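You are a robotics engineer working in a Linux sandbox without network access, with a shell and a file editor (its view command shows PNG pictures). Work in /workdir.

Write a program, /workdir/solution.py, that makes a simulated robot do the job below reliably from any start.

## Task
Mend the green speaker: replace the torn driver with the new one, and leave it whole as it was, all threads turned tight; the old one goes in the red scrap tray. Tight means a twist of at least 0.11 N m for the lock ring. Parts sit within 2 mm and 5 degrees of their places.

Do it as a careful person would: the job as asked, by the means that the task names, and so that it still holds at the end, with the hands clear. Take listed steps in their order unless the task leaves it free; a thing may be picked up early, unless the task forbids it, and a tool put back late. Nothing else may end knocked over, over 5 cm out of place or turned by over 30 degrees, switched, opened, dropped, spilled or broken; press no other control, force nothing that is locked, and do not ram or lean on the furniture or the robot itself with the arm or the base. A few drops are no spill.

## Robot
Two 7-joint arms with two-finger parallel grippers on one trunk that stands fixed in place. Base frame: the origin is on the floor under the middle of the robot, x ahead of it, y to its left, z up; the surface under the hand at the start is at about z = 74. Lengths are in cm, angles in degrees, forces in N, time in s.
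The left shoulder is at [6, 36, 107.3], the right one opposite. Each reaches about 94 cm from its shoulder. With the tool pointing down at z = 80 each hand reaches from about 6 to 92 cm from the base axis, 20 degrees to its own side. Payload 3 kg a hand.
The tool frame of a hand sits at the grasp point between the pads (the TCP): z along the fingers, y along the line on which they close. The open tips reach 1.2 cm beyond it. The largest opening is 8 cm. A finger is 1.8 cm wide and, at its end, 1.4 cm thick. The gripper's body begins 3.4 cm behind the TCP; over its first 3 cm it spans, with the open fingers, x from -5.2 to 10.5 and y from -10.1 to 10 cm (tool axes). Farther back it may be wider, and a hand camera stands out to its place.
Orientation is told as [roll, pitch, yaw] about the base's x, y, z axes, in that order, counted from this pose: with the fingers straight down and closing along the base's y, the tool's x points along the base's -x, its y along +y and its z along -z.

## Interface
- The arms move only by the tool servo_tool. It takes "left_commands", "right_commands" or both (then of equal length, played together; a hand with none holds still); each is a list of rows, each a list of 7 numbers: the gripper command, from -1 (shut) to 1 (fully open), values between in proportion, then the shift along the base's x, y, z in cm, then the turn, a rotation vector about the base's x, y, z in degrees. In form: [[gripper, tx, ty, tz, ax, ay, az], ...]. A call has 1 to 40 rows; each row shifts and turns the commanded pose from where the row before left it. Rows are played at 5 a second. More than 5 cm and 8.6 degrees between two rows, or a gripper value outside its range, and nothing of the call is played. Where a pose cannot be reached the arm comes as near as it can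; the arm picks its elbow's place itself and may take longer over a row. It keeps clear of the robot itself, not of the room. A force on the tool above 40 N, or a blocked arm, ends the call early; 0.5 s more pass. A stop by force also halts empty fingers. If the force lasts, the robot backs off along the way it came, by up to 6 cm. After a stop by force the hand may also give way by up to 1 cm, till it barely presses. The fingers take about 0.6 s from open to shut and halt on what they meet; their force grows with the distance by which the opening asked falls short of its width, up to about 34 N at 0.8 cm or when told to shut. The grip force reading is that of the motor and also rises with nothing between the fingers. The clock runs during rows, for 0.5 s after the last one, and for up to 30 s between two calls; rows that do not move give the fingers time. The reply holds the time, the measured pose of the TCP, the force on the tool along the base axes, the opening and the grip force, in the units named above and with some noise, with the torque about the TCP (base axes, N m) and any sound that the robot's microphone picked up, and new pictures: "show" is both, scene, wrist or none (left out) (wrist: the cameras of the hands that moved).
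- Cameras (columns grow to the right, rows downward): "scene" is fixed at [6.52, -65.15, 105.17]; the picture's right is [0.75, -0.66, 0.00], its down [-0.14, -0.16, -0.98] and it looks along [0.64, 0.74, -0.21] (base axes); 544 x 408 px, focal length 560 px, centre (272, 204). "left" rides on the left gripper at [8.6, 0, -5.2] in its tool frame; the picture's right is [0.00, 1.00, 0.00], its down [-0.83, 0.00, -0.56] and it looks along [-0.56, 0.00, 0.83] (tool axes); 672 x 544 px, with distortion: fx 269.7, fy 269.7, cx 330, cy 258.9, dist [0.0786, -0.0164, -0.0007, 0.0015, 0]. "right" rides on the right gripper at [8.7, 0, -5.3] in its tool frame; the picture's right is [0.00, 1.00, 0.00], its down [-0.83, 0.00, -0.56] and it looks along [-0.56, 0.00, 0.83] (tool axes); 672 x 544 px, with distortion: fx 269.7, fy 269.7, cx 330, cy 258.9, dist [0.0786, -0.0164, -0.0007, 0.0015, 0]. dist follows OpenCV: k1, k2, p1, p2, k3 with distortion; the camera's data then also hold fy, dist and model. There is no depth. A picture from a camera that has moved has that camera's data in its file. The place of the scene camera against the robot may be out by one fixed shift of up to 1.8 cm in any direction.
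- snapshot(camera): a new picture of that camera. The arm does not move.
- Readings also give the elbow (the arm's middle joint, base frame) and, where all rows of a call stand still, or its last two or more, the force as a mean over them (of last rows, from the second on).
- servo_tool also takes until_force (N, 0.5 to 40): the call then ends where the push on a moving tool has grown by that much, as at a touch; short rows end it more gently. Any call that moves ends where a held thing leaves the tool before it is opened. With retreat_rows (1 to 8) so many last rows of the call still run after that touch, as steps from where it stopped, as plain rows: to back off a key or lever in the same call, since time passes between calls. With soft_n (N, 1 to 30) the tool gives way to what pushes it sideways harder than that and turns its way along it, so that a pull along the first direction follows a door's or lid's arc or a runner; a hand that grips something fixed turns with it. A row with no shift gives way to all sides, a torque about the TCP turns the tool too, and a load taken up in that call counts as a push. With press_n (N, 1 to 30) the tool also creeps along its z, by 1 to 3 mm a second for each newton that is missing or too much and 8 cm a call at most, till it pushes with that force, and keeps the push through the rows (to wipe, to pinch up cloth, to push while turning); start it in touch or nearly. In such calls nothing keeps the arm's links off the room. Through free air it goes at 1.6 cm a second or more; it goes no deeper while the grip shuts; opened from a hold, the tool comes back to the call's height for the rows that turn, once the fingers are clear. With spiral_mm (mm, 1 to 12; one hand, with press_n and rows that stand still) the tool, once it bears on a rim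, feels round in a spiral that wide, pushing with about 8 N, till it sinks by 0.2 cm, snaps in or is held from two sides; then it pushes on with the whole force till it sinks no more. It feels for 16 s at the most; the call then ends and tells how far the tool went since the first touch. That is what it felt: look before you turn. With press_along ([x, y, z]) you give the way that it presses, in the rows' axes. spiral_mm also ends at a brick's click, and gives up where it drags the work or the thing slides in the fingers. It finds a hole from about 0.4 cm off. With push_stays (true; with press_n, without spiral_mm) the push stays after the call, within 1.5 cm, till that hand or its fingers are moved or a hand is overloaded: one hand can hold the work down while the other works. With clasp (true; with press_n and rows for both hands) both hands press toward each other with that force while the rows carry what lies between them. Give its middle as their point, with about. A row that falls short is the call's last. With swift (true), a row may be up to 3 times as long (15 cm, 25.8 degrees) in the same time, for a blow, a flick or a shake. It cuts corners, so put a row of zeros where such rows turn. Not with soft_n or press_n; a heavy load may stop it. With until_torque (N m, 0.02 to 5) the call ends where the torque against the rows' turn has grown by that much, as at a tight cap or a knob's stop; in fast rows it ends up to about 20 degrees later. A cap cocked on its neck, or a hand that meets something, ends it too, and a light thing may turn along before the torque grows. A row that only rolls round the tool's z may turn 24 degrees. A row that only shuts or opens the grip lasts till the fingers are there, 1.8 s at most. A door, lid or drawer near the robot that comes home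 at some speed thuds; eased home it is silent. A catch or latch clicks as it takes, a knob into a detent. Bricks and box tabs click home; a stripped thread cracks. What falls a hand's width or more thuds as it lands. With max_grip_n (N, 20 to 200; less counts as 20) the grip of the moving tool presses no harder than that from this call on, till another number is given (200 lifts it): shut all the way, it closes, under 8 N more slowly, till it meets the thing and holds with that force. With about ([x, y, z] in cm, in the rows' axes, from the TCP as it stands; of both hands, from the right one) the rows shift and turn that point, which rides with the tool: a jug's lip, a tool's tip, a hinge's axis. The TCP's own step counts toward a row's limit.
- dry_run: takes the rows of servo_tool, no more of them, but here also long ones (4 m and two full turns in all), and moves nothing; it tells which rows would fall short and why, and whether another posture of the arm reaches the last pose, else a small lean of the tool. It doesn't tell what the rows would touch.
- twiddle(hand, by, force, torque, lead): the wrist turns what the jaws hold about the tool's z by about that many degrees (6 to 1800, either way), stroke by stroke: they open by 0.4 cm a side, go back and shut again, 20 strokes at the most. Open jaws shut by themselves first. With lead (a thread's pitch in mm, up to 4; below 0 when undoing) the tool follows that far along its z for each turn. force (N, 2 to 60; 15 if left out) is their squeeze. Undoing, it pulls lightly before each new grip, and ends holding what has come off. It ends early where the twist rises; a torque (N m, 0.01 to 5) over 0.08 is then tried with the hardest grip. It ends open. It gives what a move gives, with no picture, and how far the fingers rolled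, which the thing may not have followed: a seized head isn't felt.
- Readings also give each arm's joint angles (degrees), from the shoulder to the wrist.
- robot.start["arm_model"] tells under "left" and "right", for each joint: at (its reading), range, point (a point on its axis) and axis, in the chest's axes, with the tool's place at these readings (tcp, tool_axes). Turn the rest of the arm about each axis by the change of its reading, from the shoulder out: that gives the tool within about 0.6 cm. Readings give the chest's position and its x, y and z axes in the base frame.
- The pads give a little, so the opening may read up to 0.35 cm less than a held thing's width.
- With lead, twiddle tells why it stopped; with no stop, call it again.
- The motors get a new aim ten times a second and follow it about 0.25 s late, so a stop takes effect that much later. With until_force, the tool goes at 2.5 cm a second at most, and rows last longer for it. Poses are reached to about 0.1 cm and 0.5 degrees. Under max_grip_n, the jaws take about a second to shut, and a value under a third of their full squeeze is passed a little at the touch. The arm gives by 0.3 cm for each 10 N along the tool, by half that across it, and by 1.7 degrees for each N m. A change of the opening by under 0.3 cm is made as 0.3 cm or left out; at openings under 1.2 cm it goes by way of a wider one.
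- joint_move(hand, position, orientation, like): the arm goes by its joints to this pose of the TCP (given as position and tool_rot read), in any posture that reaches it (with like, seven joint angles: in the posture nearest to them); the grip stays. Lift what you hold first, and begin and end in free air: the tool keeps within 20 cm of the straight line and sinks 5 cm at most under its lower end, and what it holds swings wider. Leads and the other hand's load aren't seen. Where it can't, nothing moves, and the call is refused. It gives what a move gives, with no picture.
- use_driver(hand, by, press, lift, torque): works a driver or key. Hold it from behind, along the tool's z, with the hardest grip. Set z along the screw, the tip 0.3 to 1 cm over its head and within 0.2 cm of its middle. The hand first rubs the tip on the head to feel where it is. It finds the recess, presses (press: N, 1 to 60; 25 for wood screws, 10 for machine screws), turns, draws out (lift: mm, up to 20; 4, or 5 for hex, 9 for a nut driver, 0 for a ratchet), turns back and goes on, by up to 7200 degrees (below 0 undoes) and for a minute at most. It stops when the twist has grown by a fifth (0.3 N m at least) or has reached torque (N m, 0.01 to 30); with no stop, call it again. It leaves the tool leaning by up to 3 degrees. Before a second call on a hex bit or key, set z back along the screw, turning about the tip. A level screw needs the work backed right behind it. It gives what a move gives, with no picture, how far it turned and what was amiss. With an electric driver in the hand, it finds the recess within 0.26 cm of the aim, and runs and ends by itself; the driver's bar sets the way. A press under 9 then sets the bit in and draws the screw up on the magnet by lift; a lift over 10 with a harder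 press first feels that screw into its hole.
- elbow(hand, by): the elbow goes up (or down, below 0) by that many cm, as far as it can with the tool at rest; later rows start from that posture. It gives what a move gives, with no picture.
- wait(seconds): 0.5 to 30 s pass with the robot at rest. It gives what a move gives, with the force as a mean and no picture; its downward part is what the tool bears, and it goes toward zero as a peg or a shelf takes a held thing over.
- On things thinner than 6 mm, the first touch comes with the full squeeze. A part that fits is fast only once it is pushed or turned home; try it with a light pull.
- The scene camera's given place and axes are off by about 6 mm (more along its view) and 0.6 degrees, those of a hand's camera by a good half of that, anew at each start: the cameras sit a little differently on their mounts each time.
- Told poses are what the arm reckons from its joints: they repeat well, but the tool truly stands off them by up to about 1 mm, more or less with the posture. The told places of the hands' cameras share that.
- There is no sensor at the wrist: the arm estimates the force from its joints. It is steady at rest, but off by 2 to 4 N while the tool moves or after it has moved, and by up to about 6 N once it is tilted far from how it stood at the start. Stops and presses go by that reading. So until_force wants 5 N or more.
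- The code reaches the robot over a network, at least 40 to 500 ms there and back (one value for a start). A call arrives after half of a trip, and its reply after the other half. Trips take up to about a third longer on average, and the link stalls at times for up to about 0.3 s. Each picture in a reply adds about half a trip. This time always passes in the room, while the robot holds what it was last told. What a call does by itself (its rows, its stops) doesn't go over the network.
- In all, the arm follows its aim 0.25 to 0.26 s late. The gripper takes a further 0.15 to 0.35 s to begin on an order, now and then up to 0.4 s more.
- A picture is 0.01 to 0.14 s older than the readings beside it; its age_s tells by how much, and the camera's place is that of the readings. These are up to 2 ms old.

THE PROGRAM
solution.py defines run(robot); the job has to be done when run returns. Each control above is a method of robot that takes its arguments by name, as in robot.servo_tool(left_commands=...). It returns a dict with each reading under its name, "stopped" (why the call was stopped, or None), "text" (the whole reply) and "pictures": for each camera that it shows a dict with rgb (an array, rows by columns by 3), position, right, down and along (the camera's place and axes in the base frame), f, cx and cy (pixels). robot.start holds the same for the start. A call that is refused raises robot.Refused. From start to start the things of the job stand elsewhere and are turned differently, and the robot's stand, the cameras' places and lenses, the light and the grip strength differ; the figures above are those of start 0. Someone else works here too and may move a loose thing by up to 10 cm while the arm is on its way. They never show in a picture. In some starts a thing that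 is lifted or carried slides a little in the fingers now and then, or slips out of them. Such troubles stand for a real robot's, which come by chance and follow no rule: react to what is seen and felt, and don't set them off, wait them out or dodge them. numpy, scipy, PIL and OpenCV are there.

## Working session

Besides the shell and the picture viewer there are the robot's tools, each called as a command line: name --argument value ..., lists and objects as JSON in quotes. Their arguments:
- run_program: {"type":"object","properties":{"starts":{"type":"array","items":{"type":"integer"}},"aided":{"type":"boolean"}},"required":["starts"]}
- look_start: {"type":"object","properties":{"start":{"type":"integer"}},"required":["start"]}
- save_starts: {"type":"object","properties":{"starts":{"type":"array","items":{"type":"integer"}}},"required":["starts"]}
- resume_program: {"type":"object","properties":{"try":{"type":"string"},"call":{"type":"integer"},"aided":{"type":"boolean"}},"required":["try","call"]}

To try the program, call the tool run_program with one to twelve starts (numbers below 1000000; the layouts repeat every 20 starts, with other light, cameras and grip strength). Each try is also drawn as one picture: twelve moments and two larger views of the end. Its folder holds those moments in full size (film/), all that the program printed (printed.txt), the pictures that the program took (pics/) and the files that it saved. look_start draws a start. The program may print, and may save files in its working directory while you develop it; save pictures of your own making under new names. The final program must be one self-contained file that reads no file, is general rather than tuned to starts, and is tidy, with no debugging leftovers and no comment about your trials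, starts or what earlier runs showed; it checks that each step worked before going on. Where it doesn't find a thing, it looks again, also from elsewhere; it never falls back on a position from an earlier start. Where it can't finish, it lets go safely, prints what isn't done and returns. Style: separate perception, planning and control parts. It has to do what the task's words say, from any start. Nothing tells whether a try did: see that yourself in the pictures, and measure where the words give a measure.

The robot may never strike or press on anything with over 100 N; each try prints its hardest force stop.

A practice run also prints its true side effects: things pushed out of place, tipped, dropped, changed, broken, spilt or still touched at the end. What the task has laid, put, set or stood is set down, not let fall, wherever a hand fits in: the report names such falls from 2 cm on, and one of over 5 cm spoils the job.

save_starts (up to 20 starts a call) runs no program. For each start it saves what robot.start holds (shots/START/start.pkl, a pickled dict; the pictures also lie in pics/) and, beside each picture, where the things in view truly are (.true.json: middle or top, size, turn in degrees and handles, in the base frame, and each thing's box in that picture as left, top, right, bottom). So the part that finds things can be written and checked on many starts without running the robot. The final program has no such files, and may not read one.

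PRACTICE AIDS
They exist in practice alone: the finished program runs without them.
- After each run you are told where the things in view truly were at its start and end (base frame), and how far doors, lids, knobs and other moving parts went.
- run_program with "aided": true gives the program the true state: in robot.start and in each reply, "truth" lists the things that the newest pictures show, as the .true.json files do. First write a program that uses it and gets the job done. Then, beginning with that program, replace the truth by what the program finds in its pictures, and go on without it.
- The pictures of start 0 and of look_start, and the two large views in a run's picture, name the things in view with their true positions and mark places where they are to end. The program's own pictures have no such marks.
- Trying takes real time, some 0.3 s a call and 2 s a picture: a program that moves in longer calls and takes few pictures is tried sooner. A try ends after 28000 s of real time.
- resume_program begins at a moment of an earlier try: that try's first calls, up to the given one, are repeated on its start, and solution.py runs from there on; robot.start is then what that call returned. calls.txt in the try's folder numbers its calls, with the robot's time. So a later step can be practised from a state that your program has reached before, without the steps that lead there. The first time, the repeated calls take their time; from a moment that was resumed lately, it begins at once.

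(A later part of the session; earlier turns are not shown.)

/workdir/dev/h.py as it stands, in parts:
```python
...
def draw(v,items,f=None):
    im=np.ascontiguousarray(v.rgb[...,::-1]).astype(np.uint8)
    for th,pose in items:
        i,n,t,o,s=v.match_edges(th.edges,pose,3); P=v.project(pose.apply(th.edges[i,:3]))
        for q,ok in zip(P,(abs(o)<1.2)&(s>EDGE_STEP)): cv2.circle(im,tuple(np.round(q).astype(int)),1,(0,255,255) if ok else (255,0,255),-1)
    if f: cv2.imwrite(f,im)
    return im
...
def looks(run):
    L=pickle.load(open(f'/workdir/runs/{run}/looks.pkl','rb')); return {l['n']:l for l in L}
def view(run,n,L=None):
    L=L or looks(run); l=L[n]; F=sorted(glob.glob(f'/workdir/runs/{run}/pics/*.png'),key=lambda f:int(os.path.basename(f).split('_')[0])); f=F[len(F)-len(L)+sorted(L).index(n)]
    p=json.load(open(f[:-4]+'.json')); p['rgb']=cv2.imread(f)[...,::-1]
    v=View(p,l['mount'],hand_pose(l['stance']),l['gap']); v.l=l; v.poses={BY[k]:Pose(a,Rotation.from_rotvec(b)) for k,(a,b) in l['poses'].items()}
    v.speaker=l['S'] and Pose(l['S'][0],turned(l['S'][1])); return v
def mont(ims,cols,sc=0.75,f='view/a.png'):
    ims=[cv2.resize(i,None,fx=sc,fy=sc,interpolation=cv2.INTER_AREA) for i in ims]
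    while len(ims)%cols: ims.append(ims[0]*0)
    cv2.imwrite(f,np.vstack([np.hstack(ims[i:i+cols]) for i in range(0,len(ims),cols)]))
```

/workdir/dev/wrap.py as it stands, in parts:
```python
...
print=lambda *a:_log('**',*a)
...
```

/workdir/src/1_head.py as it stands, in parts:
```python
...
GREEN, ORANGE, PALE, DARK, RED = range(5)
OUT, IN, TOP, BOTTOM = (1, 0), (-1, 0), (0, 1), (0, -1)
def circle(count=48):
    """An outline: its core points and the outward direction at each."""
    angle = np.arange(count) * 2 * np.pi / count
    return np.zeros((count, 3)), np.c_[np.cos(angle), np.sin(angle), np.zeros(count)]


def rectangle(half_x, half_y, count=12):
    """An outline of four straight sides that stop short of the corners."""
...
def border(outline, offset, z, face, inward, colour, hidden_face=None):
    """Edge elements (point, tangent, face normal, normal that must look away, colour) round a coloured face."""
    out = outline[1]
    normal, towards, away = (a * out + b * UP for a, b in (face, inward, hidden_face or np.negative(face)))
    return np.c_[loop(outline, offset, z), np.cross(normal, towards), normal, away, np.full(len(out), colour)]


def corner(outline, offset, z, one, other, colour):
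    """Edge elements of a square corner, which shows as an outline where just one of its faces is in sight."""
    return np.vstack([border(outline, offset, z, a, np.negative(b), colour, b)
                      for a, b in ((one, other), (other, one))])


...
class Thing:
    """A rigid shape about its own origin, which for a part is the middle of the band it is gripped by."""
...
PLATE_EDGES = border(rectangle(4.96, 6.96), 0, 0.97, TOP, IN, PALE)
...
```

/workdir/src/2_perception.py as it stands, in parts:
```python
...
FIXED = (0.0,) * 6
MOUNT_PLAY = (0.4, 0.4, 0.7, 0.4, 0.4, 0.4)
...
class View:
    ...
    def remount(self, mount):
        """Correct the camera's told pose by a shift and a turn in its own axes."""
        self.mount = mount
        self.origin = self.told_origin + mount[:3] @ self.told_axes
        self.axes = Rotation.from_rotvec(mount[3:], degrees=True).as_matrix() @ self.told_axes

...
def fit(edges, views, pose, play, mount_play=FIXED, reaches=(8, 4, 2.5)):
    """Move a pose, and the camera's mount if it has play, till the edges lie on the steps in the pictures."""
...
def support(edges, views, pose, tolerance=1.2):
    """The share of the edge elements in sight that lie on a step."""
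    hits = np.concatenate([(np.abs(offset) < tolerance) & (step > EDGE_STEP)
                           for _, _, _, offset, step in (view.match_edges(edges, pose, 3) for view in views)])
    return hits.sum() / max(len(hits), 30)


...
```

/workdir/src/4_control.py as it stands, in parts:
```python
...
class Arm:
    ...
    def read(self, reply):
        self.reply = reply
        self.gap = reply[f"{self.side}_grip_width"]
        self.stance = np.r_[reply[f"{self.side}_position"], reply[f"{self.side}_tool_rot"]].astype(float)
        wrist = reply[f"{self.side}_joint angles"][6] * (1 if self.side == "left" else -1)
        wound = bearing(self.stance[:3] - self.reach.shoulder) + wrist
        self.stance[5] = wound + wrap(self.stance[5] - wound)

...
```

```bash
cd /workdir && sed -n '331,$p' src/4_control.py; cat dev/wrap.py; cat mk.sh; cat dev/h.py dev/sm.py dev/v.py
```

```text
    def plan_grasp(self, part, pose, goals, seating):
        """The side and stance that take the part and can stand it at one of the goals."""
        ground = self.ground(part)
        options = [(cost + 3 * (side == "left"), side, stance) for side, arm in self.arms.items()
                   for cost, stance in grasps(part, pose, arm.reach, ground, self.square) if np.isfinite(cost)]
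        best = (np.inf, None, None)
        for cost, side, stance in sorted(options, key=lambda option: option[0]):
            if cost >= best[0]:
                break
            hold = hand_pose(stance).inv() * pose
            placing = cheapest(placings(part, hold, goals, self.arms[side].reach, ground, self.square, seating))
            if placing and cost + placing[0] < best[0]:
                best = (cost + placing[0], side, stance)
        if best[1] is None:
            raise Unfinished(f"no hand can get at the {part.name}")
        return best[1:]

    def grasp(self, part, goals, seating=False):
        """Shut the fingers on the part where it was just located."""
        pose = self.poses[part]
        if self.on_axis(part, pose):
            pose = Pose(np.r_[self.speaker.place[:2], pose.place[2]], turned(pose.yaw))
        side, stance = self.plan_grasp(part, pose, goals, seating)
        self.use(side)
        arm = self.arm
        arm.fingers(part.opening)
        self.travel(raised(stance, 4))
        if self.on_mat(part, pose):
            view = arm.look()
            now = fit(part.edges, [view], pose, LEVEL)
            if score(part, [view], now) < LIKELY:
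                raise Mishap(f"the {part.name} was moved")
            stance = stance + (*(now.place - pose.place), 0, 0, wrap(now.yaw - pose.yaw) if part.symmetry else 0)
            pose = now
        if part is GASKET:
            self.reach_down_to_gasket(stance, stuck=self.on_axis(part, pose))
        else:
            arm.lower_to(stance)
            arm.settle(stance)
        arm.fingers(0)
        if not arm.holds(part):
            raise Mishap(f"the fingers missed the {part.name}")
        hold = arm.pose.inv() * pose
        self.load, self.hold = part, Pose(hold.place * (1, part is GASKET, 1), hold.turn)

    def reach_down_to_gasket(self, stance, stuck):
        """The gasket is so low that the tips feel for what it lies on."""
        arm = self.arm
        arm.lower_to(raised(stance, 0.7))
        arm.settle(raised(stance, 0.7))
        arm.touch(stance[2], 5, beyond=0.4)
        if not stuck:
            arm.play([[0, 0, 0.12, 0, 0, 0], STILL])

    def carry(self, goals, seating, clearance):
        """Bring the held part over the best of the goals; gives the stance in which it stands there."""
        placing = cheapest(placings(self.load, self.hold, goals, self.arm.reach, self.ground(), self.square, seating))
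        if not placing:
            raise Mishap(f"there is no place for the {self.load.name}")
        self.travel(raised(placing[1], clearance))
        self.check_load()
        return placing[1]

    def check_load(self):
        if not self.arm.holds(self.load):
            raise Mishap(f"the {self.load.name} slipped out")

    def set_down(self, stance):
        arm = self.arm
        arm.lower_to(raised(stance, 0.8))
        if self.load is GASKET:
            arm.feel_down(stance[2] + 0.15, 6)
        else:
            arm.touch(stance[2], beyond=1.0)
        self.let_go()

    def let_go(self):
        part, self.load = self.load, None
        self.poses[part] = self.arm.pose * self.hold
        self.arm.fingers(release_gap(part))
        self.arm.lift(3)

    def parking(self, part):
        return parking_places(part, self.speaker, self.bare, self.ground(), self.arms["right"].reach)

    def recover(self):
        """After a mishap: set down what is still held, and get the open hand clear."""
        part, arm = self.load, self.arm
        if part and arm.holds(part):
            try:
                self.set_down(self.carry(self.parking(part), False, 1.5))
            except Mishap:
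                if arm.holds(part):
                    arm.feel_down(self.speaker.place[2] + TIP, 8)
        if self.load:
            self.poses[part] = self.ground().rest(part, Pose((arm.pose * self.hold).place, self.poses[part].turn))
            self.load = None
        arm.fingers(max(arm.gap + 0.8, 1.9))
        arm.play([[0, 0, 0.5, 0, 0, 0]] * 7)

    def persist(self, attempt, part):
        """Make attempts till one finds that its aim is met."""
        for _ in range(TRIES):
            try:
                if attempt(part):
                    return
            except Mishap as mishap:
                print(f"{part.name}: {mishap}; trying again")
                self.recover()
        raise Unfinished(f"{TRIES} tries with the {part.name} have failed")

    # ---- taking apart

    def take_off(self, part):
        if self.on_mat(part, self.locate(part)):
            return True
        self.park(part)
        return False

    def park(self, part):
        mounted = self.on_axis(part, self.poses[part])
        self.survey()
        goals = self.parking(part)
        self.grasp(part, goals)
        if mounted:
            {GRILLE: self.pull_grille, RING: self.unscrew_ring, GASKET: self.peel_gasket}.get(part, self.check_load)()
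        self.set_down(self.carry(goals, False, 1.5))

    def pull_grille(self):
        self.arm.lift(1.0, step=0.1)

    def unscrew_ring(self):
        arm = self.arm
        for _ in range(3):
            account = arm.twiddle(by=-1000, lead=-2)
            arm.fingers(0)
            if "come off" in account:
                arm.lift(1.5, step=0.4)
                return
        self.let_go()
        raise Mishap("the lock ring does not come off")

    def peel_gasket(self):
        """The gasket clings to the driver: lift its gripped side first, and put the driver back if it comes along."""
        arm = self.arm
        start, across = arm.stance.copy(), turned(arm.stance[5])
        ahead, sideways = across.apply(np.eye(3)[:2])
        self.peels += 1
        slide = min(0.1 * self.peels, 0.25) * sideways
        rows = [[*slide / 8, *3 * ahead]] * 8 + [STILL] + [[*(1.3 * UP - slide) / 6, *-4 * ahead]] * 6
        if arm.play(rows, about=(-3.5 * sideways - TIP * UP).tolist()):
            raise Mishap(arm.reply["stopped"])
        self.check_load()
        view, pose = self.look_at_load()
        if hole_is_dark(view, pose):
            back = start + (*(self.speaker.place - pose.place)[:2], 0, 0, 0, 0) + (*(arm.stance - start)[:2], 0, 0, 0, 0)
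            arm.settle(np.r_[back[:2], arm.stance[2:]])
            arm.touch(start[2], 5, beyond=0.3)
            self.let_go()
            raise Mishap("the driver came up with it")

    def scrap(self, part):
        pose = self.locate(part)
        if TRAY not in self.poses or not self.on_axis(part, pose):
            self.locate(TRAY)
        if self.in_tray(pose):
            return True
        self.survey()
        self.grasp(part, tray_places(self.poses[TRAY]))
        stance = self.carry(tray_places(self.poses[TRAY]), False, 5.0)
        view = self.arm.look()
        tray = fit(TRAY.edges, [view], self.poses[TRAY], LEVEL)
        if support(TRAY.edges, [view], tray) < LIKELY:
            raise Mishap("the tray was moved")
        self.set_down(stance + (*(tray.place - self.poses[TRAY].place), 0, 0, 0))
        return False

    # ---- putting together

    def put_on(self, part):
        self.use("right")
        pose = self.locate(part)
        if self.seated(part, pose) and part in self.fastened:
            return True
        self.fastened.discard(part)
        if self.on_axis(part, pose):
            if part is not GASKET:
                self.grasp(part, [self.seat(part)], seating=True)
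        elif self.on_mat(part, pose):
            self.grasp(part, [self.seat(part)], seating=True)
            self.insert(part)
        else:
            self.park(part)
            return False
        {NEW: self.let_go, GASKET: self.press_gasket, RING: self.screw_ring, GRILLE: self.snap_grille}[part]()
        self.fastened.add(part)
        return False

    def insert(self, part):
        """Line the held part up over its seat by sight, and feel it down onto it."""
        arm, seat = self.arm, self.seat(part)
        clearance = {NEW: 2.8, GASKET: 1.2, RING: 1.9, GRILLE: 2.8}[part]
        self.carry([seat], True, clearance)
        _, pose = self.look_at_load()
        if pose.tilt > 10:
            raise Mishap(f"the {part.name} hangs askew in the fingers")
        righting = Rotation.from_rotvec(np.cross(pose.axis, UP)) if pose.tilt > 1.5 else turned(0)
        turn = turned(wrap(seat.yaw - pose.yaw, 180) if part.symmetry else 0) * righting * arm.pose.turn
        angles = turn.as_euler("xyz", degrees=True)
        stance = np.r_[seat.place - turn.apply(self.hold.place), arm.stance[3:] + wrap(angles - arm.stance[3:])]
        over = raised(stance, clearance - 0.5)
        arm.move(over)
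        arm.settle(over)
        arm.touch(stance[2] + (0.5 if part is RING else 0.1), 5 if part is GASKET else 7)
        self.check_load()
        if arm.height > stance[2] + (0.9 if part is RING else 0.7) and part is not GASKET:
            arm.play([STILL] * 2, press_n=8, spiral_mm=2.5)
        if arm.height > stance[2] + (0.9 if part is RING else 0.7):
            raise Mishap(f"the {part.name} catches above its seat")

    def press_gasket(self):
        """Push the gasket down round the driver's boss with a tip on either side."""
        arm = self.arm
        if self.load:
            self.let_go()
        top = self.seat(GASKET).place + (GASKET.foot + TIP) * UP
        arm.fingers(2.5)
        stance = np.r_[top, 0, 0, self.square]
        self.travel(raised(stance, 0.8))
        arm.touch(top[2], 10, beyond=0.4)
        arm.lift(2)

    def screw_ring(self):
        arm = self.arm
        for _ in range(3):
            if "torque asked" in arm.twiddle(by=1000, lead=2, torque=TIGHT):
                self.let_go()
                self.poses[RING] = self.seat(RING)
                return
        self.let_go()
        raise Mishap("the lock ring does not come tight")

    def snap_grille(self):
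        arm = self.arm
        home = arm.height - ((arm.pose * self.hold).place - self.seat(GRILLE).place)[2]
        for force in (25, 36):
            arm.feel_down(home - 1.2, force)
            if arm.heard("snap"):
                break
        self.let_go()

    # ---- the whole job

    def run(self):
        self.peels = 0
        self.fastened = set()
        steps = [("take off the grille", self.take_off, GRILLE), ("take off the lock ring", self.take_off, RING),
                 ("take off the gasket", self.take_off, GASKET), ("put the torn driver in the tray", self.scrap, TORN),
                 ("seat the new driver", self.put_on, NEW), ("put the gasket back", self.put_on, GASKET),
                 ("screw the lock ring tight", self.put_on, RING), ("snap the grille on", self.put_on, GRILLE)]
        try:
            self.find_speaker()
            while steps:
                self.persist(*steps[0][1:])
                steps.pop(0)
            self.withdraw()
        except (Unfinished, Mishap, self.arm.robot.Refused) as trouble:
            print(f"Stopped: {trouble}. Not done: {', '.join(step[0] for step in steps) or 'drawing the hand back'}.")
            return
        print("Done: the speaker is whole with its new driver, and the torn one is in the scrap tray.")


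def run(robot):
    Repair(robot).run()


# ---- development logging (not part of the final program)
import pickle as _pk, time as _time, traceback as _tb
_F=[None]; _T={}; _J=[None]; _LOOKS=[]; _N=[0]; _TM=[0.]
_NM={'grille':'green grille','lock ring':'lock ring','gasket':'orange gasket','torn driver':'torn driver','new driver':'new driver','scrap tray':'red scrap tray'}
def _log(*a):
    if _F[0] is None: _F[0]=open('log.txt','w')
    _F[0].write(f'{_TM[0]:.0f} #{_N[0]} '+' '.join(map(str,a))+'\n'); _F[0].flush()
print=lambda *a:_log('**',*a)
def _r(v,n=2): return '('+','.join(f'{x:.{n}f}' for x in v)+')'
def _S(): return _J[0].speaker.place if _J[0] and _J[0].speaker else np.zeros(3)
def _p(p): return 'None' if p is None else f'{_r(p.place-_S())} t{p.tilt:.0f} y{p.yaw:.0f}'
def _st(s): return f'{_r(s[:3]-_S())}{_r(s[3:],0)}'
def _tr(th):
    t=_T.get(_NM[th.name])
    return f" | true {_r(np.array(t['centre'])-_T.get('S',0),1)} t{t['tilt']:.0f}" if t else ''
class _Robot:
    def __init__(s,r): s._r=r
    def __getattr__(s,k):
        f=getattr(s._r,k)
        if k in('start','Refused'): return f
        def g(**kw):
            _N[0]+=1; o=f(**kw); _TM[0]=o.get('time',_TM[0])
            for t in o.get('truth') or []:
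                _T[t['name']]=t
                if t['name']=='green grille' and 'S' not in _T: _T['S']=np.r_[t['centre'][:2],74]
            if k!='snapshot':
                ex=[l[:150] for l in o['text'].split('\n') if not l.startswith(('left_','right_','time','chest','stops so','right joints','left joints')) and 'as much as was asked' not in l and 'force is a mean' not in l]
                if ex: _log('   ~',k[:7],ex,_r(o[_J[0].arm.side+'_force'],0))
            return o
        return g
def _hook(cls,name,fmt):
    f=getattr(cls,name)
    def g(self,*a,**k):
        r=f(self,*a,**k); m=fmt(self,r,*a,**k)
        if m: _log(m)
        return r
    setattr(cls,name,g)
def _look(s,v):
    _LOOKS.append(dict(n=_N[0],side=s.side,mount=s.mount,stance=s.stance.copy(),gap=s.gap,S=_J[0].speaker and (_S(),_J[0].square),poses={t.name:(p.place,p.turn.as_rotvec()) for t,p in _J[0].poses.items()},load=_J[0].load and _J[0].load.name,truth={k:t for k,t in _T.items() if k in _NM.values()})); _pk.dump(_LOOKS,open('looks.pkl','wb'))
_hook(Arm,'look',_look)
_hook(Arm,'touch',lambda s,r,e,*a,**k:f'  touch {s.height-e:+.2f} F{_r(s.reply[s.side+"_force"],0)} {"" if s.reply["stopped"] else "NONE"}')
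_hook(Arm,'twiddle',lambda s,r,**k:f'  twiddle {_st(s.stance)} gap {s.gap}')
_hook(Bench,'calibrate',lambda s,r,*a:f'calibrate {s.arm.side} {_r(r.place)} y{r.yaw:.1f} mount {_r(s.arm.mount)}')
_hook(Bench,'inspect',lambda s,r,th,pl:f'inspect {th.name} {_p(r)}'+(f' s{score(SEATED_DRIVER if th in DRIVERS and s.on_axis(th,r) else th,_V[-1:],r):.2f}' if r else '')+_tr(th))
_hook(Bench,'look_at_load',lambda s,r:f'  load {_p(r[1])} hold {_r(s.hold.place)} s{score(s.load,[r[0]],r[1]):.2f}'+_tr(s.load))
_hook(Repair,'grasp',lambda s,r,p,*a,**k:f'  grasp {p.name} {s.arm.side} {_st(s.arm.stance)} gap {s.arm.gap} hold {_r(s.hold.place)}')
_hook(Repair,'insert',lambda s,r,p:f'  inserted {_st(s.arm.stance)}')
_hook(Repair,'let_go',lambda s,r:f'  let go {_st(raised(s.arm.stance,-3))}')
_V=[]
_hook(Arm,'look',lambda s,v:_V.__setitem__(slice(None),[v]))
def run(robot):
    _J[0]=job=Repair(_Robot(robot)); t=_time.process_time()
    try: job.run()
    except Exception: _log('CRASH',_tb.format_exc()); raise
    _log('cpu',round(_time.process_time()-t))
#!/bin/bash
cd /workdir; cat src/[0-9]_*.py > solution.py; [ "$1" = final ] || cat dev/wrap.py $2 >> solution.py; python3 -c "import ast;ast.parse(open('solution.py').read())" && wc -l solution.py
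import pickle,glob,time,sys,os
src=''.join(open(f).read() for f in sorted(glob.glob('/workdir/src/[0-9]_*.py')))
exec(compile(src,'sol','exec'))
np.set_printoptions(precision=2,suppress=True,linewidth=200)
D=sorted(glob.glob('runs/026_*')+glob.glob('runs/027_*'))
CAL=pickle.load(open('/workdir/dev/cal.pkl','rb'))
NAME={'green grille':GRILLE,'lock ring':RING,'orange gasket':GASKET,'torn driver':TORN,'new driver':NEW,'red scrap tray':TRAY}
def handpose(p):
    A=np.array([p['right'],p['down'],p['along']]); B=np.array([[0,1,0],[.83,0,.56],[.56,0,-.83]]); B=B/np.linalg.norm(B,axis=1)[:,None]
    R=Rotation.from_matrix(A.T@B); return Pose(np.array(p['position'])-R.apply(CAMERA),R)
def gapof(n):
    if any(k in n for k in('held','lift','carry','set_')): return 6.58 if 'grille' in n else 4.5 if 'ring' in n else .42 if 'gasket' in n else 3.7
    if 'peel' in n: return .42
    if 'gasket' in n: return 1.9
    return 8 if ('cal' in n or 'ov' in n[:5] and 'over' not in n or 'grille' in n or 'end' in n) else 6.2 if 'ring' in n or 'tight' in n else 5.4 if 'torn' in n or 'seated' in n else 6.5
def loadf(f,mount=None):
    o=pickle.load(open(f,'rb')); hand,p=list(o['pictures'].items())[0]; d=os.path.dirname(f)
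    x,S=CAL[d] if d in CAL else (np.zeros(12),np.zeros(3))
    v=View(p,x[4:10] if mount is None else mount,handpose(p),gapof(os.path.basename(f))); v.side=hand
    T={}
    for t in o['truth']:
        if t['name'] in NAME:
            th=NAME[t['name']]; c=np.array(t['centre'])+(x[:3]-S)
            if th in (TORN,NEW): c[2]+=0.83
            if th is GRILLE and t['tilt']==0: c[2]=t['foot_top_z'][0]+1.15+(x[2]-S[2])
            T[th]=(Pose(c,turned(t['yaw']+90)),t['tilt'])
    return v,T
def load(d,n,mount=None):
    f=sorted(glob.glob(f'{d}/*_{n}.pkl'))
    return loadf(f[0],mount) if f else (None,None)
def draw(v,items,f=None):
    im=np.ascontiguousarray(v.rgb[...,::-1]).astype(np.uint8)
    for th,pose in items:
        i,n,t,o,s=v.match_edges(th.edges,pose,3); P=v.project(pose.apply(th.edges[i,:3]))
        for q,ok in zip(P,(abs(o)<1.2)&(s>EDGE_STEP)): cv2.circle(im,tuple(np.round(q).astype(int)),1,(0,255,255) if ok else (255,0,255),-1)
    if f: cv2.imwrite(f,im)
    return im
import json
BY={t.name:t for t in NAME.values()}
def looks(run):
    L=pickle.load(open(f'/workdir/runs/{run}/looks.pkl','rb')); return {l['n']:l for l in L}
def view(run,n,L=None):
    L=L or looks(run); l=L[n]; F=sorted(glob.glob(f'/workdir/runs/{run}/pics/*.png'),key=lambda f:int(os.path.basename(f).split('_')[0])); f=F[len(F)-len(L)+sorted(L).index(n)]
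    p=json.load(open(f[:-4]+'.json')); p['rgb']=cv2.imread(f)[...,::-1]
    v=View(p,l['mount'],hand_pose(l['stance']),l['gap']); v.l=l; v.poses={BY[k]:Pose(a,Rotation.from_rotvec(b)) for k,(a,b) in l['poses'].items()}
    v.speaker=l['S'] and Pose(l['S'][0],turned(l['S'][1])); return v
def mont(ims,cols,sc=0.75,f='view/a.png'):
    ims=[cv2.resize(i,None,fx=sc,fy=sc,interpolation=cv2.INTER_AREA) for i in ims]
    while len(ims)%cols: ims.append(ims[0]*0)
    cv2.imwrite(f,np.vstack([np.hstack(ims[i:i+cols]) for i in range(0,len(ims),cols)]))
import sys,glob,re
for r in sys.argv[1:]:
  for d in sorted(glob.glob(f'/workdir/runs/{int(r):03d}_start*'),key=lambda d:int(d.split('start')[1])):
    L=open(d+'/log.txt').read().split('\n'); out=[]
    for l in L:
        m=l.split(' ',2)
        if len(m)<3: continue
        t=m[2]
        if t.startswith('**') and 'Done' not in t: out.append(m[1]+' '+t[3:90].replace('; trying again',''))
        elif 'CRASH' in t: out.append('CRASH '+L[-4][:100]+L[-3][:100])
        elif t.startswith('inspect') and ('None' in t or int(re.search(r'\) t(\d+)',t).group(1))>4): out.append(m[1]+' '+t[8:90])
        elif 'spiral' in t or 'first touch' in t: out.append(m[1]+' spiral')
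        elif 'heard' in t and not re.search('heard: (pop|snap)\'',t): out.append(m[1]+' '+t.strip()[:70])
    tw=re.findall(r"rolled: (\d+)",'\n'.join(L))
    print(d.split('/')[-1],'DONE' if any('Done' in l for l in L) else 'FAIL',L[-2].split(' ')[0]+'s','tw',','.join(tw),'snap' if any('snap' in l for l in L) else 'NOSNAP','L' if any('calibrate left' in l for l in L) else '','; '.join(out))
exec(open('/workdir/dev/h.py').read())
ims=[]
for a in sys.argv[3:]:
    run,ns=a.split(':'); L=looks(run)
    for n in ns.split(','):
        k=max(k for k in L if k<=int(n)); v=view(run,k,L); im=np.ascontiguousarray(v.rgb[...,::-1]).astype(np.uint8); cv2.putText(im,f'{run} #{k} {v.l["side"]}',(5,22),0,0.8,(0,255,255),2); ims.append(im)
mont(ims,int(sys.argv[1]),float(sys.argv[2]))
```

```bash
cd /workdir && python3 dev/sm.py 35; tail -n 42 runs/035_start12/log.txt | cut -c1-220; python3 dev/v.py 2 1.0 035_start12:142,146
```

```text
035_start1 DONE 526s tw 814 snap  #190 spiral
035_start4 DONE 465s tw 755 snap  
035_start9 DONE 645s tw 1000,369 snap L #222 spiral
035_start12 FAIL 337s tw  snap  #133 new driver: stopped in row 3 (right hand): the held thing left the tool; the commanded ; #146 new driver None | true (7.2,-2.9,1.3) t180; #158 new driver (6.43,14.94,2.38) t155 y174 s0.54 | true (7.2,-2.9,1.3) t180; #160 Stopped: no hand can get at the new driver. Not done: seat the new driver, put the gask
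035_start14 DONE 714s tw 821 snap L #114 torn driver: the camera's calibration does not fit its pictures; #123 torn driver (-0.22,-0.03,4.25) t5 y0 s0.69 | true (0.0,0.0,3.9) t0; #152 torn driver: the tray was moved; #201 new driver: the new driver hangs askew in the fingers; #244 gasket: the gasket was moved
035_start16 DONE 544s tw 821 snap L #178 gasket: the fingers missed the gasket
33 #21 calibrate right (74.50,-13.04,79.05) y0.1 mount (-0.20,-0.05,-0.50,-0.15,-0.20,-0.07)
38 #25 inspect grille (0.01,0.01,4.95) t0 y0 s0.99 | true (0.0,0.0,5.0) t0
50 #30   grasp grille right (0.01,0.06,5.44)(0,0,-0) gap 6.53 hold (-0.01,-0.00,-0.49)
53 #31    ~ servo_t ['heard: pop'] (0,-0,0)
64 #37   touch +0.64 F(1,-2,0) 
66 #39   let go (-9.97,-2.11,2.24)(0,0,0)
67 #41 inspect grille (-9.95,-2.12,1.15) t0 y0 s1.00 | true (-10.0,-2.1,1.1) t0
73 #45 inspect lock ring (0.01,-0.02,4.90) t1 y0 s0.59 | true (0.0,0.0,4.9) t0
86 #52   grasp lock ring right (0.00,0.05,5.84)(0,0,-0) gap 4.53 hold (-0.00,-0.00,-0.95)
138 #53    ~ twiddle ['fingers rolled: -770.0', 'strokes: 5', 'stopped: it has come off its thread and is still held'] (-1,-1,-1)
138 #53   twiddle (-0.09,0.02,6.78)(0,0,231) gap 4.55
158 #61   touch -0.03 F(1,-1,1) 
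160 #63   let go (-9.01,9.95,1.77)(-0,0,-0)
161 #65 inspect lock ring (-9.05,9.87,0.80) t0 y4 s1.00 | true (-9.1,9.9,0.8) t0
169 #71 inspect gasket (-0.01,0.01,5.23) t1 y2 s1.00 | true (0.0,0.0,5.2) t0
186 #81   touch -0.00 F(1,-2,1) 
188 #82   grasp gasket right (0.01,1.67,6.37)(-0,0,-0) gap 0.45 hold (-0.01,-1.67,-1.15)
191 #84   load (-0.16,-0.02,6.68) t3 y2 hold (-0.15,-1.56,-0.99) s0.96 | true (0.0,-0.1,6.6) t4
203 #90   let go (-7.91,-11.52,1.40)(0,-0,0)
204 #92 inspect gasket (-7.80,-13.17,0.20) t0 y47 s0.94 | true (-7.8,-13.2,0.2) t0
212 #98 inspect torn driver (-0.02,-0.03,4.73) t1 y0 s0.95 | true (0.0,0.0,3.9) t0
238 #107   grasp torn driver right (0.07,0.32,5.65)(0,20,76) gap 3.63 hold (0.01,-0.00,-0.98)
254 #114   touch -0.01 F(-1,-2,1) 
256 #116   let go (6.25,14.75,3.52)(-0,20,210)
268 #121 inspect torn driver (6.43,14.95,2.53) t0 y-8 s0.86 | true (6.5,14.9,1.7) t0
270 #123 inspect scrap tray (8.01,16.90,1.50) t0 y0 s0.61 | true (8.0,17.0,1.5) t0
273 #125 inspect new driver (7.82,1.24,2.13) t0 y-2 s0.91 | true (7.9,1.2,1.3) t0
288 #132   grasp new driver right (7.72,1.33,3.14)(0,10,150) gap 3.65 hold (0.03,0.00,-1.02)
289 #133    ~ servo_t ['stopped in row 3 (right hand): the held thing left the tool; the commanded pose is now the measured one'] (-1,-1,0)
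289 #133 ** new driver: stopped in row 3 (right hand): the held thing left the tool; the commanded pose is now the measured one; trying again
313 #146 inspect new driver None | true (7.2,-2.9,1.3) t180
333 #158 inspect new driver (6.43,14.94,2.38) t155 y174 s0.54 | true (7.2,-2.9,1.3) t180
337 #160 ** Stopped: no hand can get at the new driver. Not done: seat the new driver, put the gasket back, screw the lock ring tight, snap the grille on.
337 #160 cpu 21
```

View /workdir/view/a.png

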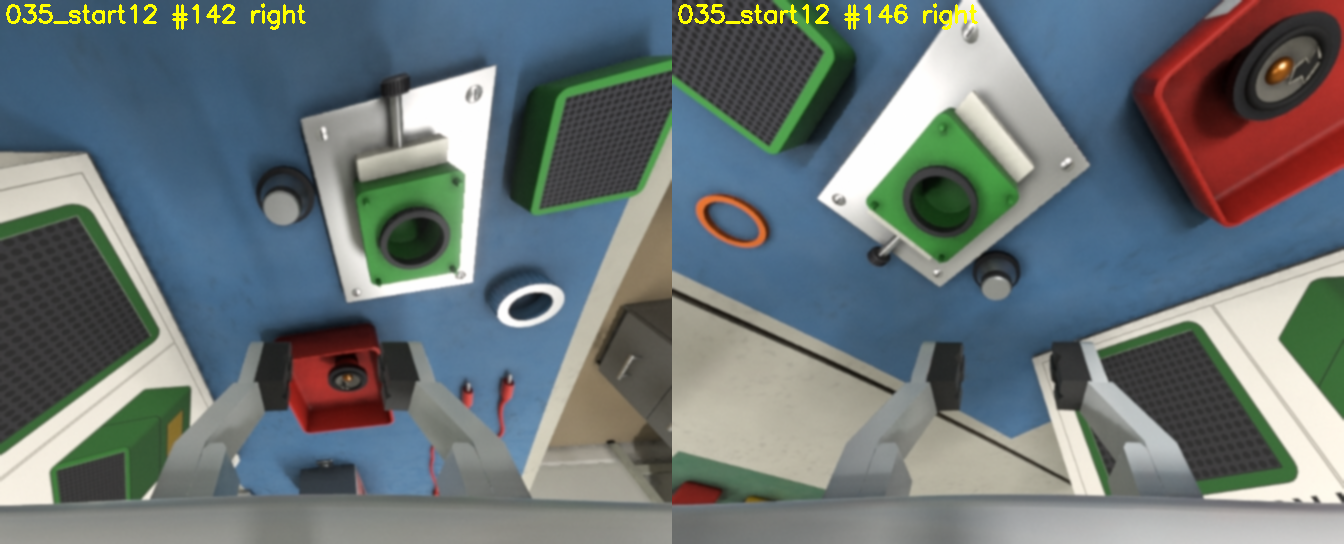

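```bash
cd /workdir && cat > dev/t5.py <<'E'
exec(open('/workdir/dev/h.py').read())
BOX=corner(rectangle(2.77,3.27),0,3.77,TOP,OUT,GREEN)
BOX2=np.vstack([BOX,border(circle(),1.89,4.5,TOP,IN,DARK)])
for run in ('035_start9','035_start14','035_start16'):
    L=looks(run); ns=[n for n in sorted(L) if L[n]['side']=='left'][:3]
    for name,E in (('plate',PLATE_EDGES),('box',BOX),('both',np.vstack([PLATE_EDGES,BOX]))):
        V=[view(run,n,L) for n in ns]; sp=V[0].speaker
        for v in V: v.remount(np.zeros(6))
        fit(E,V,sp,FIXED,MOUNT_PLAY,(14,10,6,4,2.5))
        print(run,name,V[0].mount,round(support(PLATE_EDGES,V,sp),2),round(support(BOX,V,sp),2),round(support(E,V,sp),2))
    if run=='035_start14':
        T=Thing('x',E,None,None); mont([draw(v,[(T,sp)]) for v in V],3,0.8)
E
python3 dev/t5.py; sed -n '/#19[0-9]/,/#215/p' runs/035_start14/log.txt | cut -c1-200
```

```text
035_start9 plate [ 0.26  0.28 -0.23 -0.09  0.13 -0.41] 0.86 0.93 0.86
035_start9 box [ 0.21  0.18 -0.25  0.21 -0.02 -0.44] 0.87 0.94 0.94
035_start9 both [ 0.25  0.25 -0.24 -0.    0.09 -0.44] 0.86 0.95 0.9
035_start14 plate [ 0.33  0.46 -0.14 -0.18  0.38  0.19] 0.55 0.53 0.55
035_start14 box [ 0.09  0.41 -0.38 -0.36 -0.09  0.03] 0.33 0.62 0.62
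035_start14 both [ 0.28  0.46 -0.14 -0.24  0.35 -0.11] 0.59 0.63 0.61
035_start16 plate [-0.24  0.12 -0.16 -0.24  0.27  0.15] 0.78 0.85 0.78
035_start16 box [-0.33 -0.02 -0.14  0.11  0.14  0.04] 0.77 0.74 0.74
035_start16 both [-0.38  0.05 -0.15 -0.08 -0.05 -0.01] 0.76 0.73 0.75
419 #196   grasp new driver right (9.89,-0.06,3.03)(-0,30,180) gap 3.66 hold (0.03,0.00,-1.02)
432 #201   load (-0.13,0.41,8.10) t14 y125 hold (-0.57,0.07,-0.78) s0.40 | true (0.1,-0.1,6.8) t0
432 #201 ** new driver: the new driver hangs askew in the fingers; trying again
445 #208   touch +0.65 F(-2,2,0) 
448 #210   let go (-1.56,-13.84,3.11)(0,42,-60)
459 #216 inspect new driver (-1.86,-12.96,2.13) t0 y-0 s0.94 | true (-1.9,-13.0,1.3) t0
469 #224   grasp new driver right (-1.91,-12.89,3.09)(0,0,0) gap 3.66 hold (0.04,-0.00,-0.96)
473 #227   load (0.04,-0.02,7.49) t0 y1 hold (0.06,-0.04,-1.01) s0.88 | true (0.0,0.0,6.7) t0
482 #230   touch -0.08 F(2,1,1) 
482 #230   inserted (-0.02,0.08,5.78)(0,0,0)
485 #232   let go (-0.07,0.06,5.79)(0,0,-0)
490 #237 inspect new driver (-0.03,0.04,4.75) t1 y0 s0.92 | true (0.0,0.1,3.9) t0
496 #240 inspect gasket (-9.03,5.96,0.20) t0 y4 s0.96 | true (-9.1,6.0,0.2) t0
500 #244 ** gasket: the gasket was moved; trying again
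505 #248 inspect gasket (-6.81,11.33,0.20) t0 y0 s0.96 | true (-6.8,11.3,0.2) t0
519 #257   touch -0.07 F(-0,0,-1) 
522 #259   grasp gasket right (-6.80,12.94,1.37)(0,0,-0) gap 0.46 hold (-0.02,-1.59,-1.17)
526 #262   load (0.09,-0.02,6.39) t1 y4 hold (0.10,-1.58,-1.18) s0.99 | true (0.1,0.0,6.4) t0
534 #268   touch +0.05 F(-1,0,-0) 
534 #268   inserted (-0.07,1.64,6.53)(0,-0,-0)
537 #270   let go (-0.11,1.64,6.55)(0,-0,-0)
544 #274   touch +0.12 F(-0,1,-0) 
550 #279 inspect gasket (0.08,0.08,5.22) t0 y-4 s0.97 | true (0.1,0.1,5.2) t0
555 #282 inspect lock ring (-7.92,-12.97,0.80) t0 y5 s0.99 | true (-7.9,-13.0,0.8) t0
563 #287   grasp lock ring right (-7.90,-12.96,1.85)(0,0,-0) gap 4.53 hold (-0.03,-0.00,-1.05)
568 #291   load (0.09,-0.07,6.78) t0 y11 hold (-0.00,-0.04,-1.11) s0.99 | true (0.1,-0.1,6.8) t0
577 #297   touch -0.13 F(-0,0,0) 
577 #297   inserted (-0.06,0.02,6.38)(0,0,0)
653 #298    ~ twiddle ['fingers rolled: 821.0', 'strokes: 8', 'stopped: the twist at the wrist rose to the torque asked for'] (-1,1,-1)
653 #298   twiddle (-0.08,0.01,5.98)(0,0,52) gap 6.92
656 #300   let go (-0.08,0.02,5.97)(0,0,52)
662 #304 inspect lock ring (-0.01,0.00,4.85) t0 y5 s0.74 | true (0.0,0.0,4.9) t0
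667 #307 inspect grille (-9.92,-2.03,1.15) t0 y-0 s1.00 | true (-9.9,-2.0,1.1) t0
680 #316   grasp grille right (-9.86,-2.03,1.63)(0,0,0) gap 6.6 hold (-0.02,-0.00,-0.48)
683 #319   load (-0.06,-0.03,7.73) t0 y0 hold (-0.07,-0.06,-0.47) s0.91 | true (0.0,0.0,7.7) t0
695 #325   touch -0.00 F(-0,-0,-0) 
695 #325   inserted (0.10,0.05,5.52)(0,0,0)
698 #326    ~ servo_t ['heard: snap'] (-7,-4,2)
701 #328   let go (0.15,0.06,5.51)(0,0,0)
706 #332 inspect grille (-0.00,-0.00,4.96) t0 y0 s1.00 | true (0.0,0.0,5.0) t0
714 #334 ** Done: the speaker is whole with its new driver, and the torn one is in the scrap tray.
714 #334 cpu 31
```

View /workdir/view/a.png

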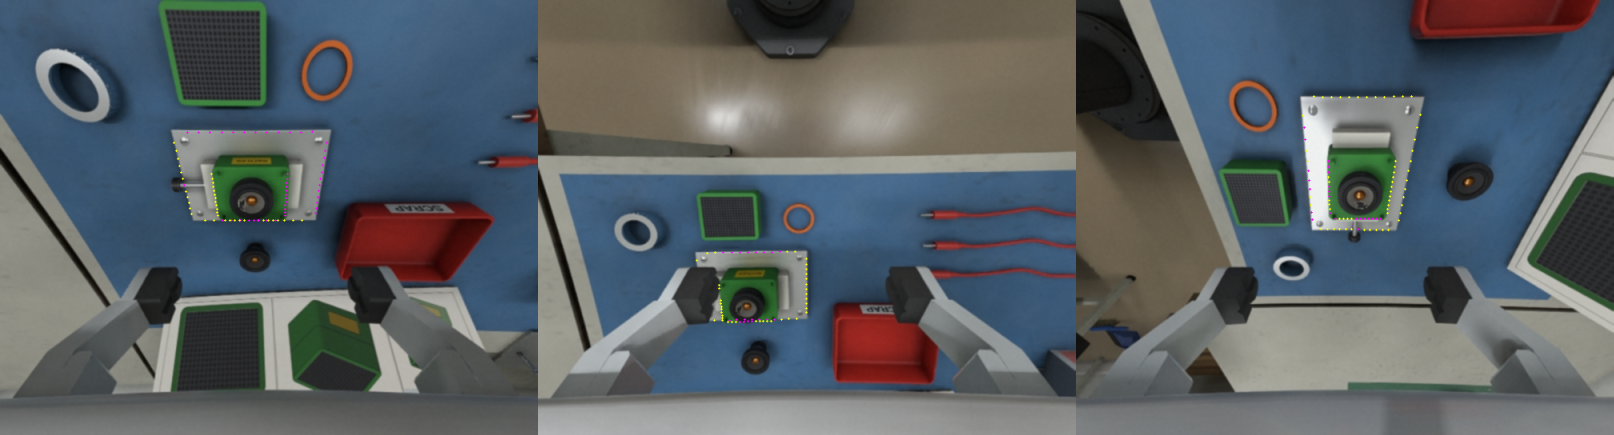

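```bash
cd /workdir && cat > dev/t5.py <<'E'
exec(open('/workdir/dev/h.py').read())
BOX=corner(rectangle(2.77,3.27),0,3.77,TOP,OUT,GREEN)
R=rectangle(4.96,6.96)
P2=corner(R,0,0.97,TOP,OUT,PALE); P3=np.vstack([P2,corner(R,0,0.03,BOTTOM,OUT,PALE)])
for run in ('035_start9','035_start14','035_start16'):
    L=looks(run); ns=[n for n in sorted(L) if L[n]['side']=='left'][:3]
    for name,E in (('p1',PLATE_EDGES),('p2',P2),('p3',P3)):
        V=[view(run,n,L) for n in ns]; sp=V[0].speaker; E2=np.vstack([E,BOX])
        for v in V: v.remount(np.zeros(6))
        fit(E2,V,sp,FIXED,MOUNT_PLAY,(14,10,6,4,2.5))
        print(run,name,V[0].mount,round(support(E,V,sp),2),round(support(BOX,V,sp),2),round(support(E2,V,sp),2))
E
python3 dev/t5.py
```

```text
035_start9 p1 [ 0.25  0.25 -0.24 -0.    0.09 -0.44] 0.86 0.95 0.9
035_start9 p2 [ 0.24  0.25 -0.24 -0.03  0.07 -0.45] 0.91 0.93 0.92
035_start9 p3 [ 0.22  0.22 -0.33 -0.04  0.01 -0.46] 0.84 0.94 0.88
035_start14 p1 [ 0.28  0.46 -0.14 -0.24  0.35 -0.11] 0.59 0.63 0.61
035_start14 p2 [ 0.16  0.34 -0.27 -0.15  0.05 -0.12] 0.46 0.63 0.55
035_start14 p3 [ 0.21  0.39 -0.22 -0.23  0.17 -0.11] 0.53 0.7 0.6
035_start16 p1 [-0.38  0.05 -0.15 -0.08 -0.05 -0.01] 0.76 0.73 0.75
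035_start16 p2 [-0.37  0.01 -0.19 -0.01 -0.01 -0.03] 0.69 0.74 0.71
035_start16 p3 [-0.34  0.   -0.27 -0.06  0.07  0.01] 0.74 0.76 0.75
```

```bash
cd /workdir && grep -l dry_run dev/* 2>/dev/null | head; grep -rh -i "dry run\|would fall\|fall short\|falls short" runs/*/printed.txt runs/*/log.txt 2>/dev/null | cut -c1-400 | sort | uniq -c | sort -rn | head -12; ls dev; grep -c . runs/035_start12/calls.txt; grep -rh "left the tool" runs/*/printed.txt runs/*/log.txt -l | head -30; grep -rl "left the tool" runs/*/printed.txt runs/*/log.txt runs/*/calls.txt | cut -d/ -f2 | sort -u | tr '\n' ' '; ls runs | wc -l
```

```text
a1.py
base.py
cal.pkl
col.py
core0.py
e1.py
e10.py
e11.py
e12.py
e13.py
e2.py
e3.py
e4.py
e5.py
e6.py
e7.py
e8.py
e9.py
g1.py
g2.py
g3.py
g4.py
g5.py
gstat.py
h.py
lay.py
lib.py
mont.py
p
sm.py
t1.py
t2.py
t3.py
t4.py
t5.py
t6.py
t7.py
v.py
wrap.py
160
runs/008_start0/printed.txt
runs/009_start0/printed.txt
runs/010_start0/printed.txt
runs/011_start0/printed.txt
runs/012_start0/printed.txt
runs/014_start0/printed.txt
runs/015_start0/printed.txt
runs/017_start0/printed.txt
runs/018_start0/printed.txt
runs/026_start1/printed.txt
runs/026_start4/printed.txt
runs/027_start11/log.txt
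runs/027_start14/log.txt
runs/027_start8/log.txt
runs/027_start9/log.txt
runs/035_start12/log.txt
008_start0 009_start0 010_start0 011_start0 012_start0 014_start0 015_start0 017_start0 018_start0 026_start1 026_start4 027_start11 027_start14 027_start8 027_start9 035_start12 72
```

```bash
cd /workdir && for d in 008_start0 026_start1 026_start4 027_start11 027_start14 027_start8 027_start9; do echo "== $d"; cat runs/$d/printed.txt runs/$d/log.txt 2>/dev/null | grep -B2 -A2 "left the tool" | cut -c1-170 | head -12; done
```

```text
== 008_start0
   T k6 orange gasket [64.6, -7.5, 80.6] y-90.0 t1 z[80.4, 80.8] [3.8, 3.8, 0.4]; torn driver [64.5, -7.6, 79.2] y-91.0 t4 z[77.8, 80.7] 
 t 177.2 p [64.56, -7.08, 81.62] r [0.3, 0.0, 0.0] F [-1.0, 2.1, -1.2] M [-0.23, 0.05, -0.05] w 3.12 0.1
      ['stopped in row 3 (right hand): the held thing left the tool; the commanded pose is now the measured one']
   T k7 orange gasket [63.9, -6.5, 78.9] y-110.0 t32 z[77.4, 80.5] [3.8, 3.8, 0.4]; torn driver [64.5, -8.0, 77.9] y-101.0 t0 z[76.6, 79.2] 
 t 178.8 p [64.55, -6.93, 81.62] r [0.4, 0.0, 0.0] F [-0.1, 1.0, -2.1] M [-0.08, 0.13, -0.09] w 3.12 0.0
== 026_start1
227 grip torn driver [54.65, 2.04, 79.79] [0.0, 0.0, -0.0] F [-2.0, -0.2, -3.5] w 3.65 39.7 
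     T lift_torn torn driv [54.5, 1.9, 81.4] y-97 t0
234   ! [61.5, 16.48, 78.54] [0.0, 0.0, -0.0] F [-2.2, -1.3, -1.7] w 0.0 30.8 ['stopped in row 3 (right hand): the held thing left the tool; the commanded pose is now the
     T carry_torn torn driv [61.2, 16.5, 75.7] y-98 t0
236 set torn [61.54, 16.52, 78.34] [0.0, 0.0, -0.0] F [-1.7, -1.6, -0.7] w 0.0 31.1 ['stopped in row 6 (right hand): the force on the tool changed by as much as was asked
== 026_start4
     T over_torn_driver torn driv [54.5, -13.0, 77.9] y-87 t0
170 grip torn driver [54.45, -13.0, 79.79] [-0.0, -0.0, -0.0] F [0.5, -0.1, 1.4] w 3.64 37.7 
171   ! [54.47, -12.91, 83.31] [-0.0, -0.0, -0.0] F [1.2, 0.4, -0.7] w 0.0 28.1 ['stopped in row 5 (right hand): the held thing left the tool; the commanded pose is now t
     T lift_torn torn driv [54.4, -13.0, 77.9] y-83 t0
     T carry_torn 
--
     T over_green_grille green gri [44.0, -13.0, 75.1] y-90 t0
333 grip green grille [43.99, -12.96, 75.72] [0.0, -0.0, -0.0] F [0.0, -0.1, 0.2] w 6.6 37.7 
335   ! [44.02, -12.99, 79.98] [0.0, 0.0, 0.0] F [0.2, -0.4, 0.3] w 1.98 0.0 ['stopped in row 5 (right hand): the held thing left the tool; the commanded pose is now the 
     T carry_grille2 green gri [44.1, -12.9, 75.1] y-90 t0
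343 set grille [64.94, -13.11, 78.88] [0.0, 0.0, 0.0] F [-0.1, -0.1, 0.5] w 0.0 28.0 
== 027_start11
148 touch torn [64.56, -11.29, 80.56] [-0.0, -0.0, -0.0] F [0.6, -1.9, -0.3] w 1.89 0.0 ['stopped in row 10 : TOUCH now ']
150 grip gasket [64.55, -11.3, 80.57] [-0.0, -0.0, -0.0] F [-0.1, -1.9, -0.3] w 0.45 38.0 
151   ! [64.51, -11.56, 81.31] [14.0, 0.0, 0.0] F [0.6, -1.9, -0.5] w 0.0 29.9 ['stopped in row 6 : the held thing left the tool is now the measured one']
151 peel [64.51, -11.56, 81.31] [14.0, 0.0, 0.0] F [0.6, -1.9, -0.5] w 0.0 29.9 ['stopped in row 6 : the held thing left the tool is now the measured one']
     T peel orange ga [64.5, -12.9, 79.2] y-91 t0; torn driv [64.5, -13.0, 77.9] y-90 t0
162 touch torn [64.48, -11.31, 80.53] [-0.0, 0.0, 0.0] F [0.9, -0.8, -0.5] w 1.9 0.0 ['stopped in row 9 : TOUCH now l']
164 grip gasket [64.53, -11.35, 80.57] [-0.0, 0.0, 0.0] F [2.6, -3.0, -0.5] w 0.43 37.7 
166   ! [64.42, -11.69, 81.18] [14.0, 0.0, 0.0] F [1.2, 0.5, -2.5] w 0.0 29.5 ['stopped in row 6 : the held thing left the tool is now the measured one']
166 peel [64.42, -11.69, 81.18] [14.0, 0.0, 0.0] F [1.2, 0.5, -2.5] w 0.0 29.5 ['stopped in row 6 : the held thing left the tool is now the measured one']
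     T peel orange ga [64.5, -12.9, 79.2] y-93 t0; torn driv [64.5, -13.0, 77.9] y-93 t0
176 touch torn [64.59, -11.36, 80.52] [-0.0, -0.0, -0.0] F [0.4, -1.3, 1.4] w 1.9 0.1 ['stopped in row 8 : TOUCH now l']
178 grip gasket [64.59, -11.36, 80.53] [-0.0, -0.0, -0.0] F [0.4, -1.1, 1.6] w 0.42 37.9 
== 027_start14
70 grip ring [74.51, -3.01, 79.84] [-0.0, -0.0, -0.0] F [-1.1, -0.9, 0.4] w 4.53 34.8 
123 undo [74.45, -2.99, 80.74] [-0.0, 0.0, 230.0] F [-1.0, -1.9, -2.8] w 4.55 17.0 ['fingers rolled: -770.0', 'strokes: 5', 'stopped: it has come off its thread and is st
125   ! [74.48, -2.93, 82.99] [-0.0, 0.0, 230.0] F [0.2, 0.3, -1.0] w 3.24 0.0 ['stopped in row 6 : the held thing left the tool is now the measured one']
     T lift_ring lock ring [74.3, -2.7, 79.6] y-37 t23
     T carry_ring 
== 027_start8
161 touch torn [69.51, -1.31, 80.44] [0.0, -0.0, 0.0] F [1.4, -0.1, -0.3] w 1.91 0.3 ['stopped in row 11 : TOUCH now ']
163 grip gasket [69.51, -1.33, 80.45] [0.0, -0.0, 0.0] F [1.3, -0.9, -0.3] w 0.43 41.2 
164   ! [69.5, -1.63, 81.4] [14.0, -0.0, 0.0] F [-0.9, 0.2, 0.0] w 0.0 31.6 ['stopped in row 7 : the held thing left the tool is now the measured one']
164 peel [69.5, -1.63, 81.4] [14.0, -0.0, 0.0] F [-0.9, 0.2, 0.0] w 0.0 31.6 ['stopped in row 7 : the held thing left the tool is now the measured one']
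     T peel orange ga [69.5, -2.9, 79.3] y-94 t2; torn driv [69.5, -3.0, 77.9] y-96 t0
172 touch torn [69.51, -1.36, 80.43] [0.0, -0.0, 0.0] F [0.5, -1.9, -0.4] w 1.91 0.1 ['stopped in row 11 : TOUCH now ']
== 027_start9
162 touch torn [64.48, -6.35, 80.41] [-0.0, -0.0, -0.0] F [-0.2, 1.7, 1.7] w 1.9 0.1 ['stopped in row 11 : TOUCH now ']
164 grip gasket [64.49, -6.37, 80.43] [-0.0, -0.0, -0.0] F [0.7, 0.0, 1.3] w 0.44 41.2 
165   ! [64.44, -6.65, 81.26] [14.0, -0.0, 0.0] F [-0.5, 0.9, 0.6] w 0.0 31.8 ['stopped in row 6 : the held thing left the tool is now the measured one']
165 peel [64.44, -6.65, 81.26] [14.0, -0.0, 0.0] F [-0.5, 0.9, 0.6] w 0.0 31.8 ['stopped in row 6 : the held thing left the tool is now the measured one']
     T peel orange ga [64.5, -7.9, 79.2] y-90 t0; torn driv [64.5, -7.9, 77.9] y-90 t0
178 touch torn [64.4, -6.38, 80.4] [-0.0, -0.0, -0.0] F [1.8, 2.2, 0.2] w 1.9 0.2 ['stopped in row 9 : TOUCH now l']
180 grip gasket [64.44, -6.4, 80.43] [-0.0, -0.0, 0.0] F [3.1, 1.4, 1.5] w 0.43 41.0 
182   ! [64.38, -6.68, 81.35] [14.0, -0.0, 0.0] F [-0.5, 2.1, 0.0] w 0.0 31.8 ['stopped in row 7 : the held thing left the tool is now the measured one']
182 peel [64.38, -6.68, 81.35] [14.0, -0.0, 0.0] F [-0.5, 2.1, 0.0] w 0.0 31.8 ['stopped in row 7 : the held thing left the tool is now the measured one']
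     T peel orange ga [64.5, -7.9, 79.2] y-95 t0; torn driv [64.5, -8.0, 77.9] y-92 t0
190 touch torn [64.54, -6.29, 80.42] [0.0, 0.0, -0.0] F [0.4, 2.7, 0.0] w 1.9 0.1 ['stopped in row 12 : TOUCH now ']
191 grip gasket [64.51, -6.39, 80.41] [0.0, 0.0, 0.0] F [3.3, 0.9, -0.1] w 0.44 41.0 
```

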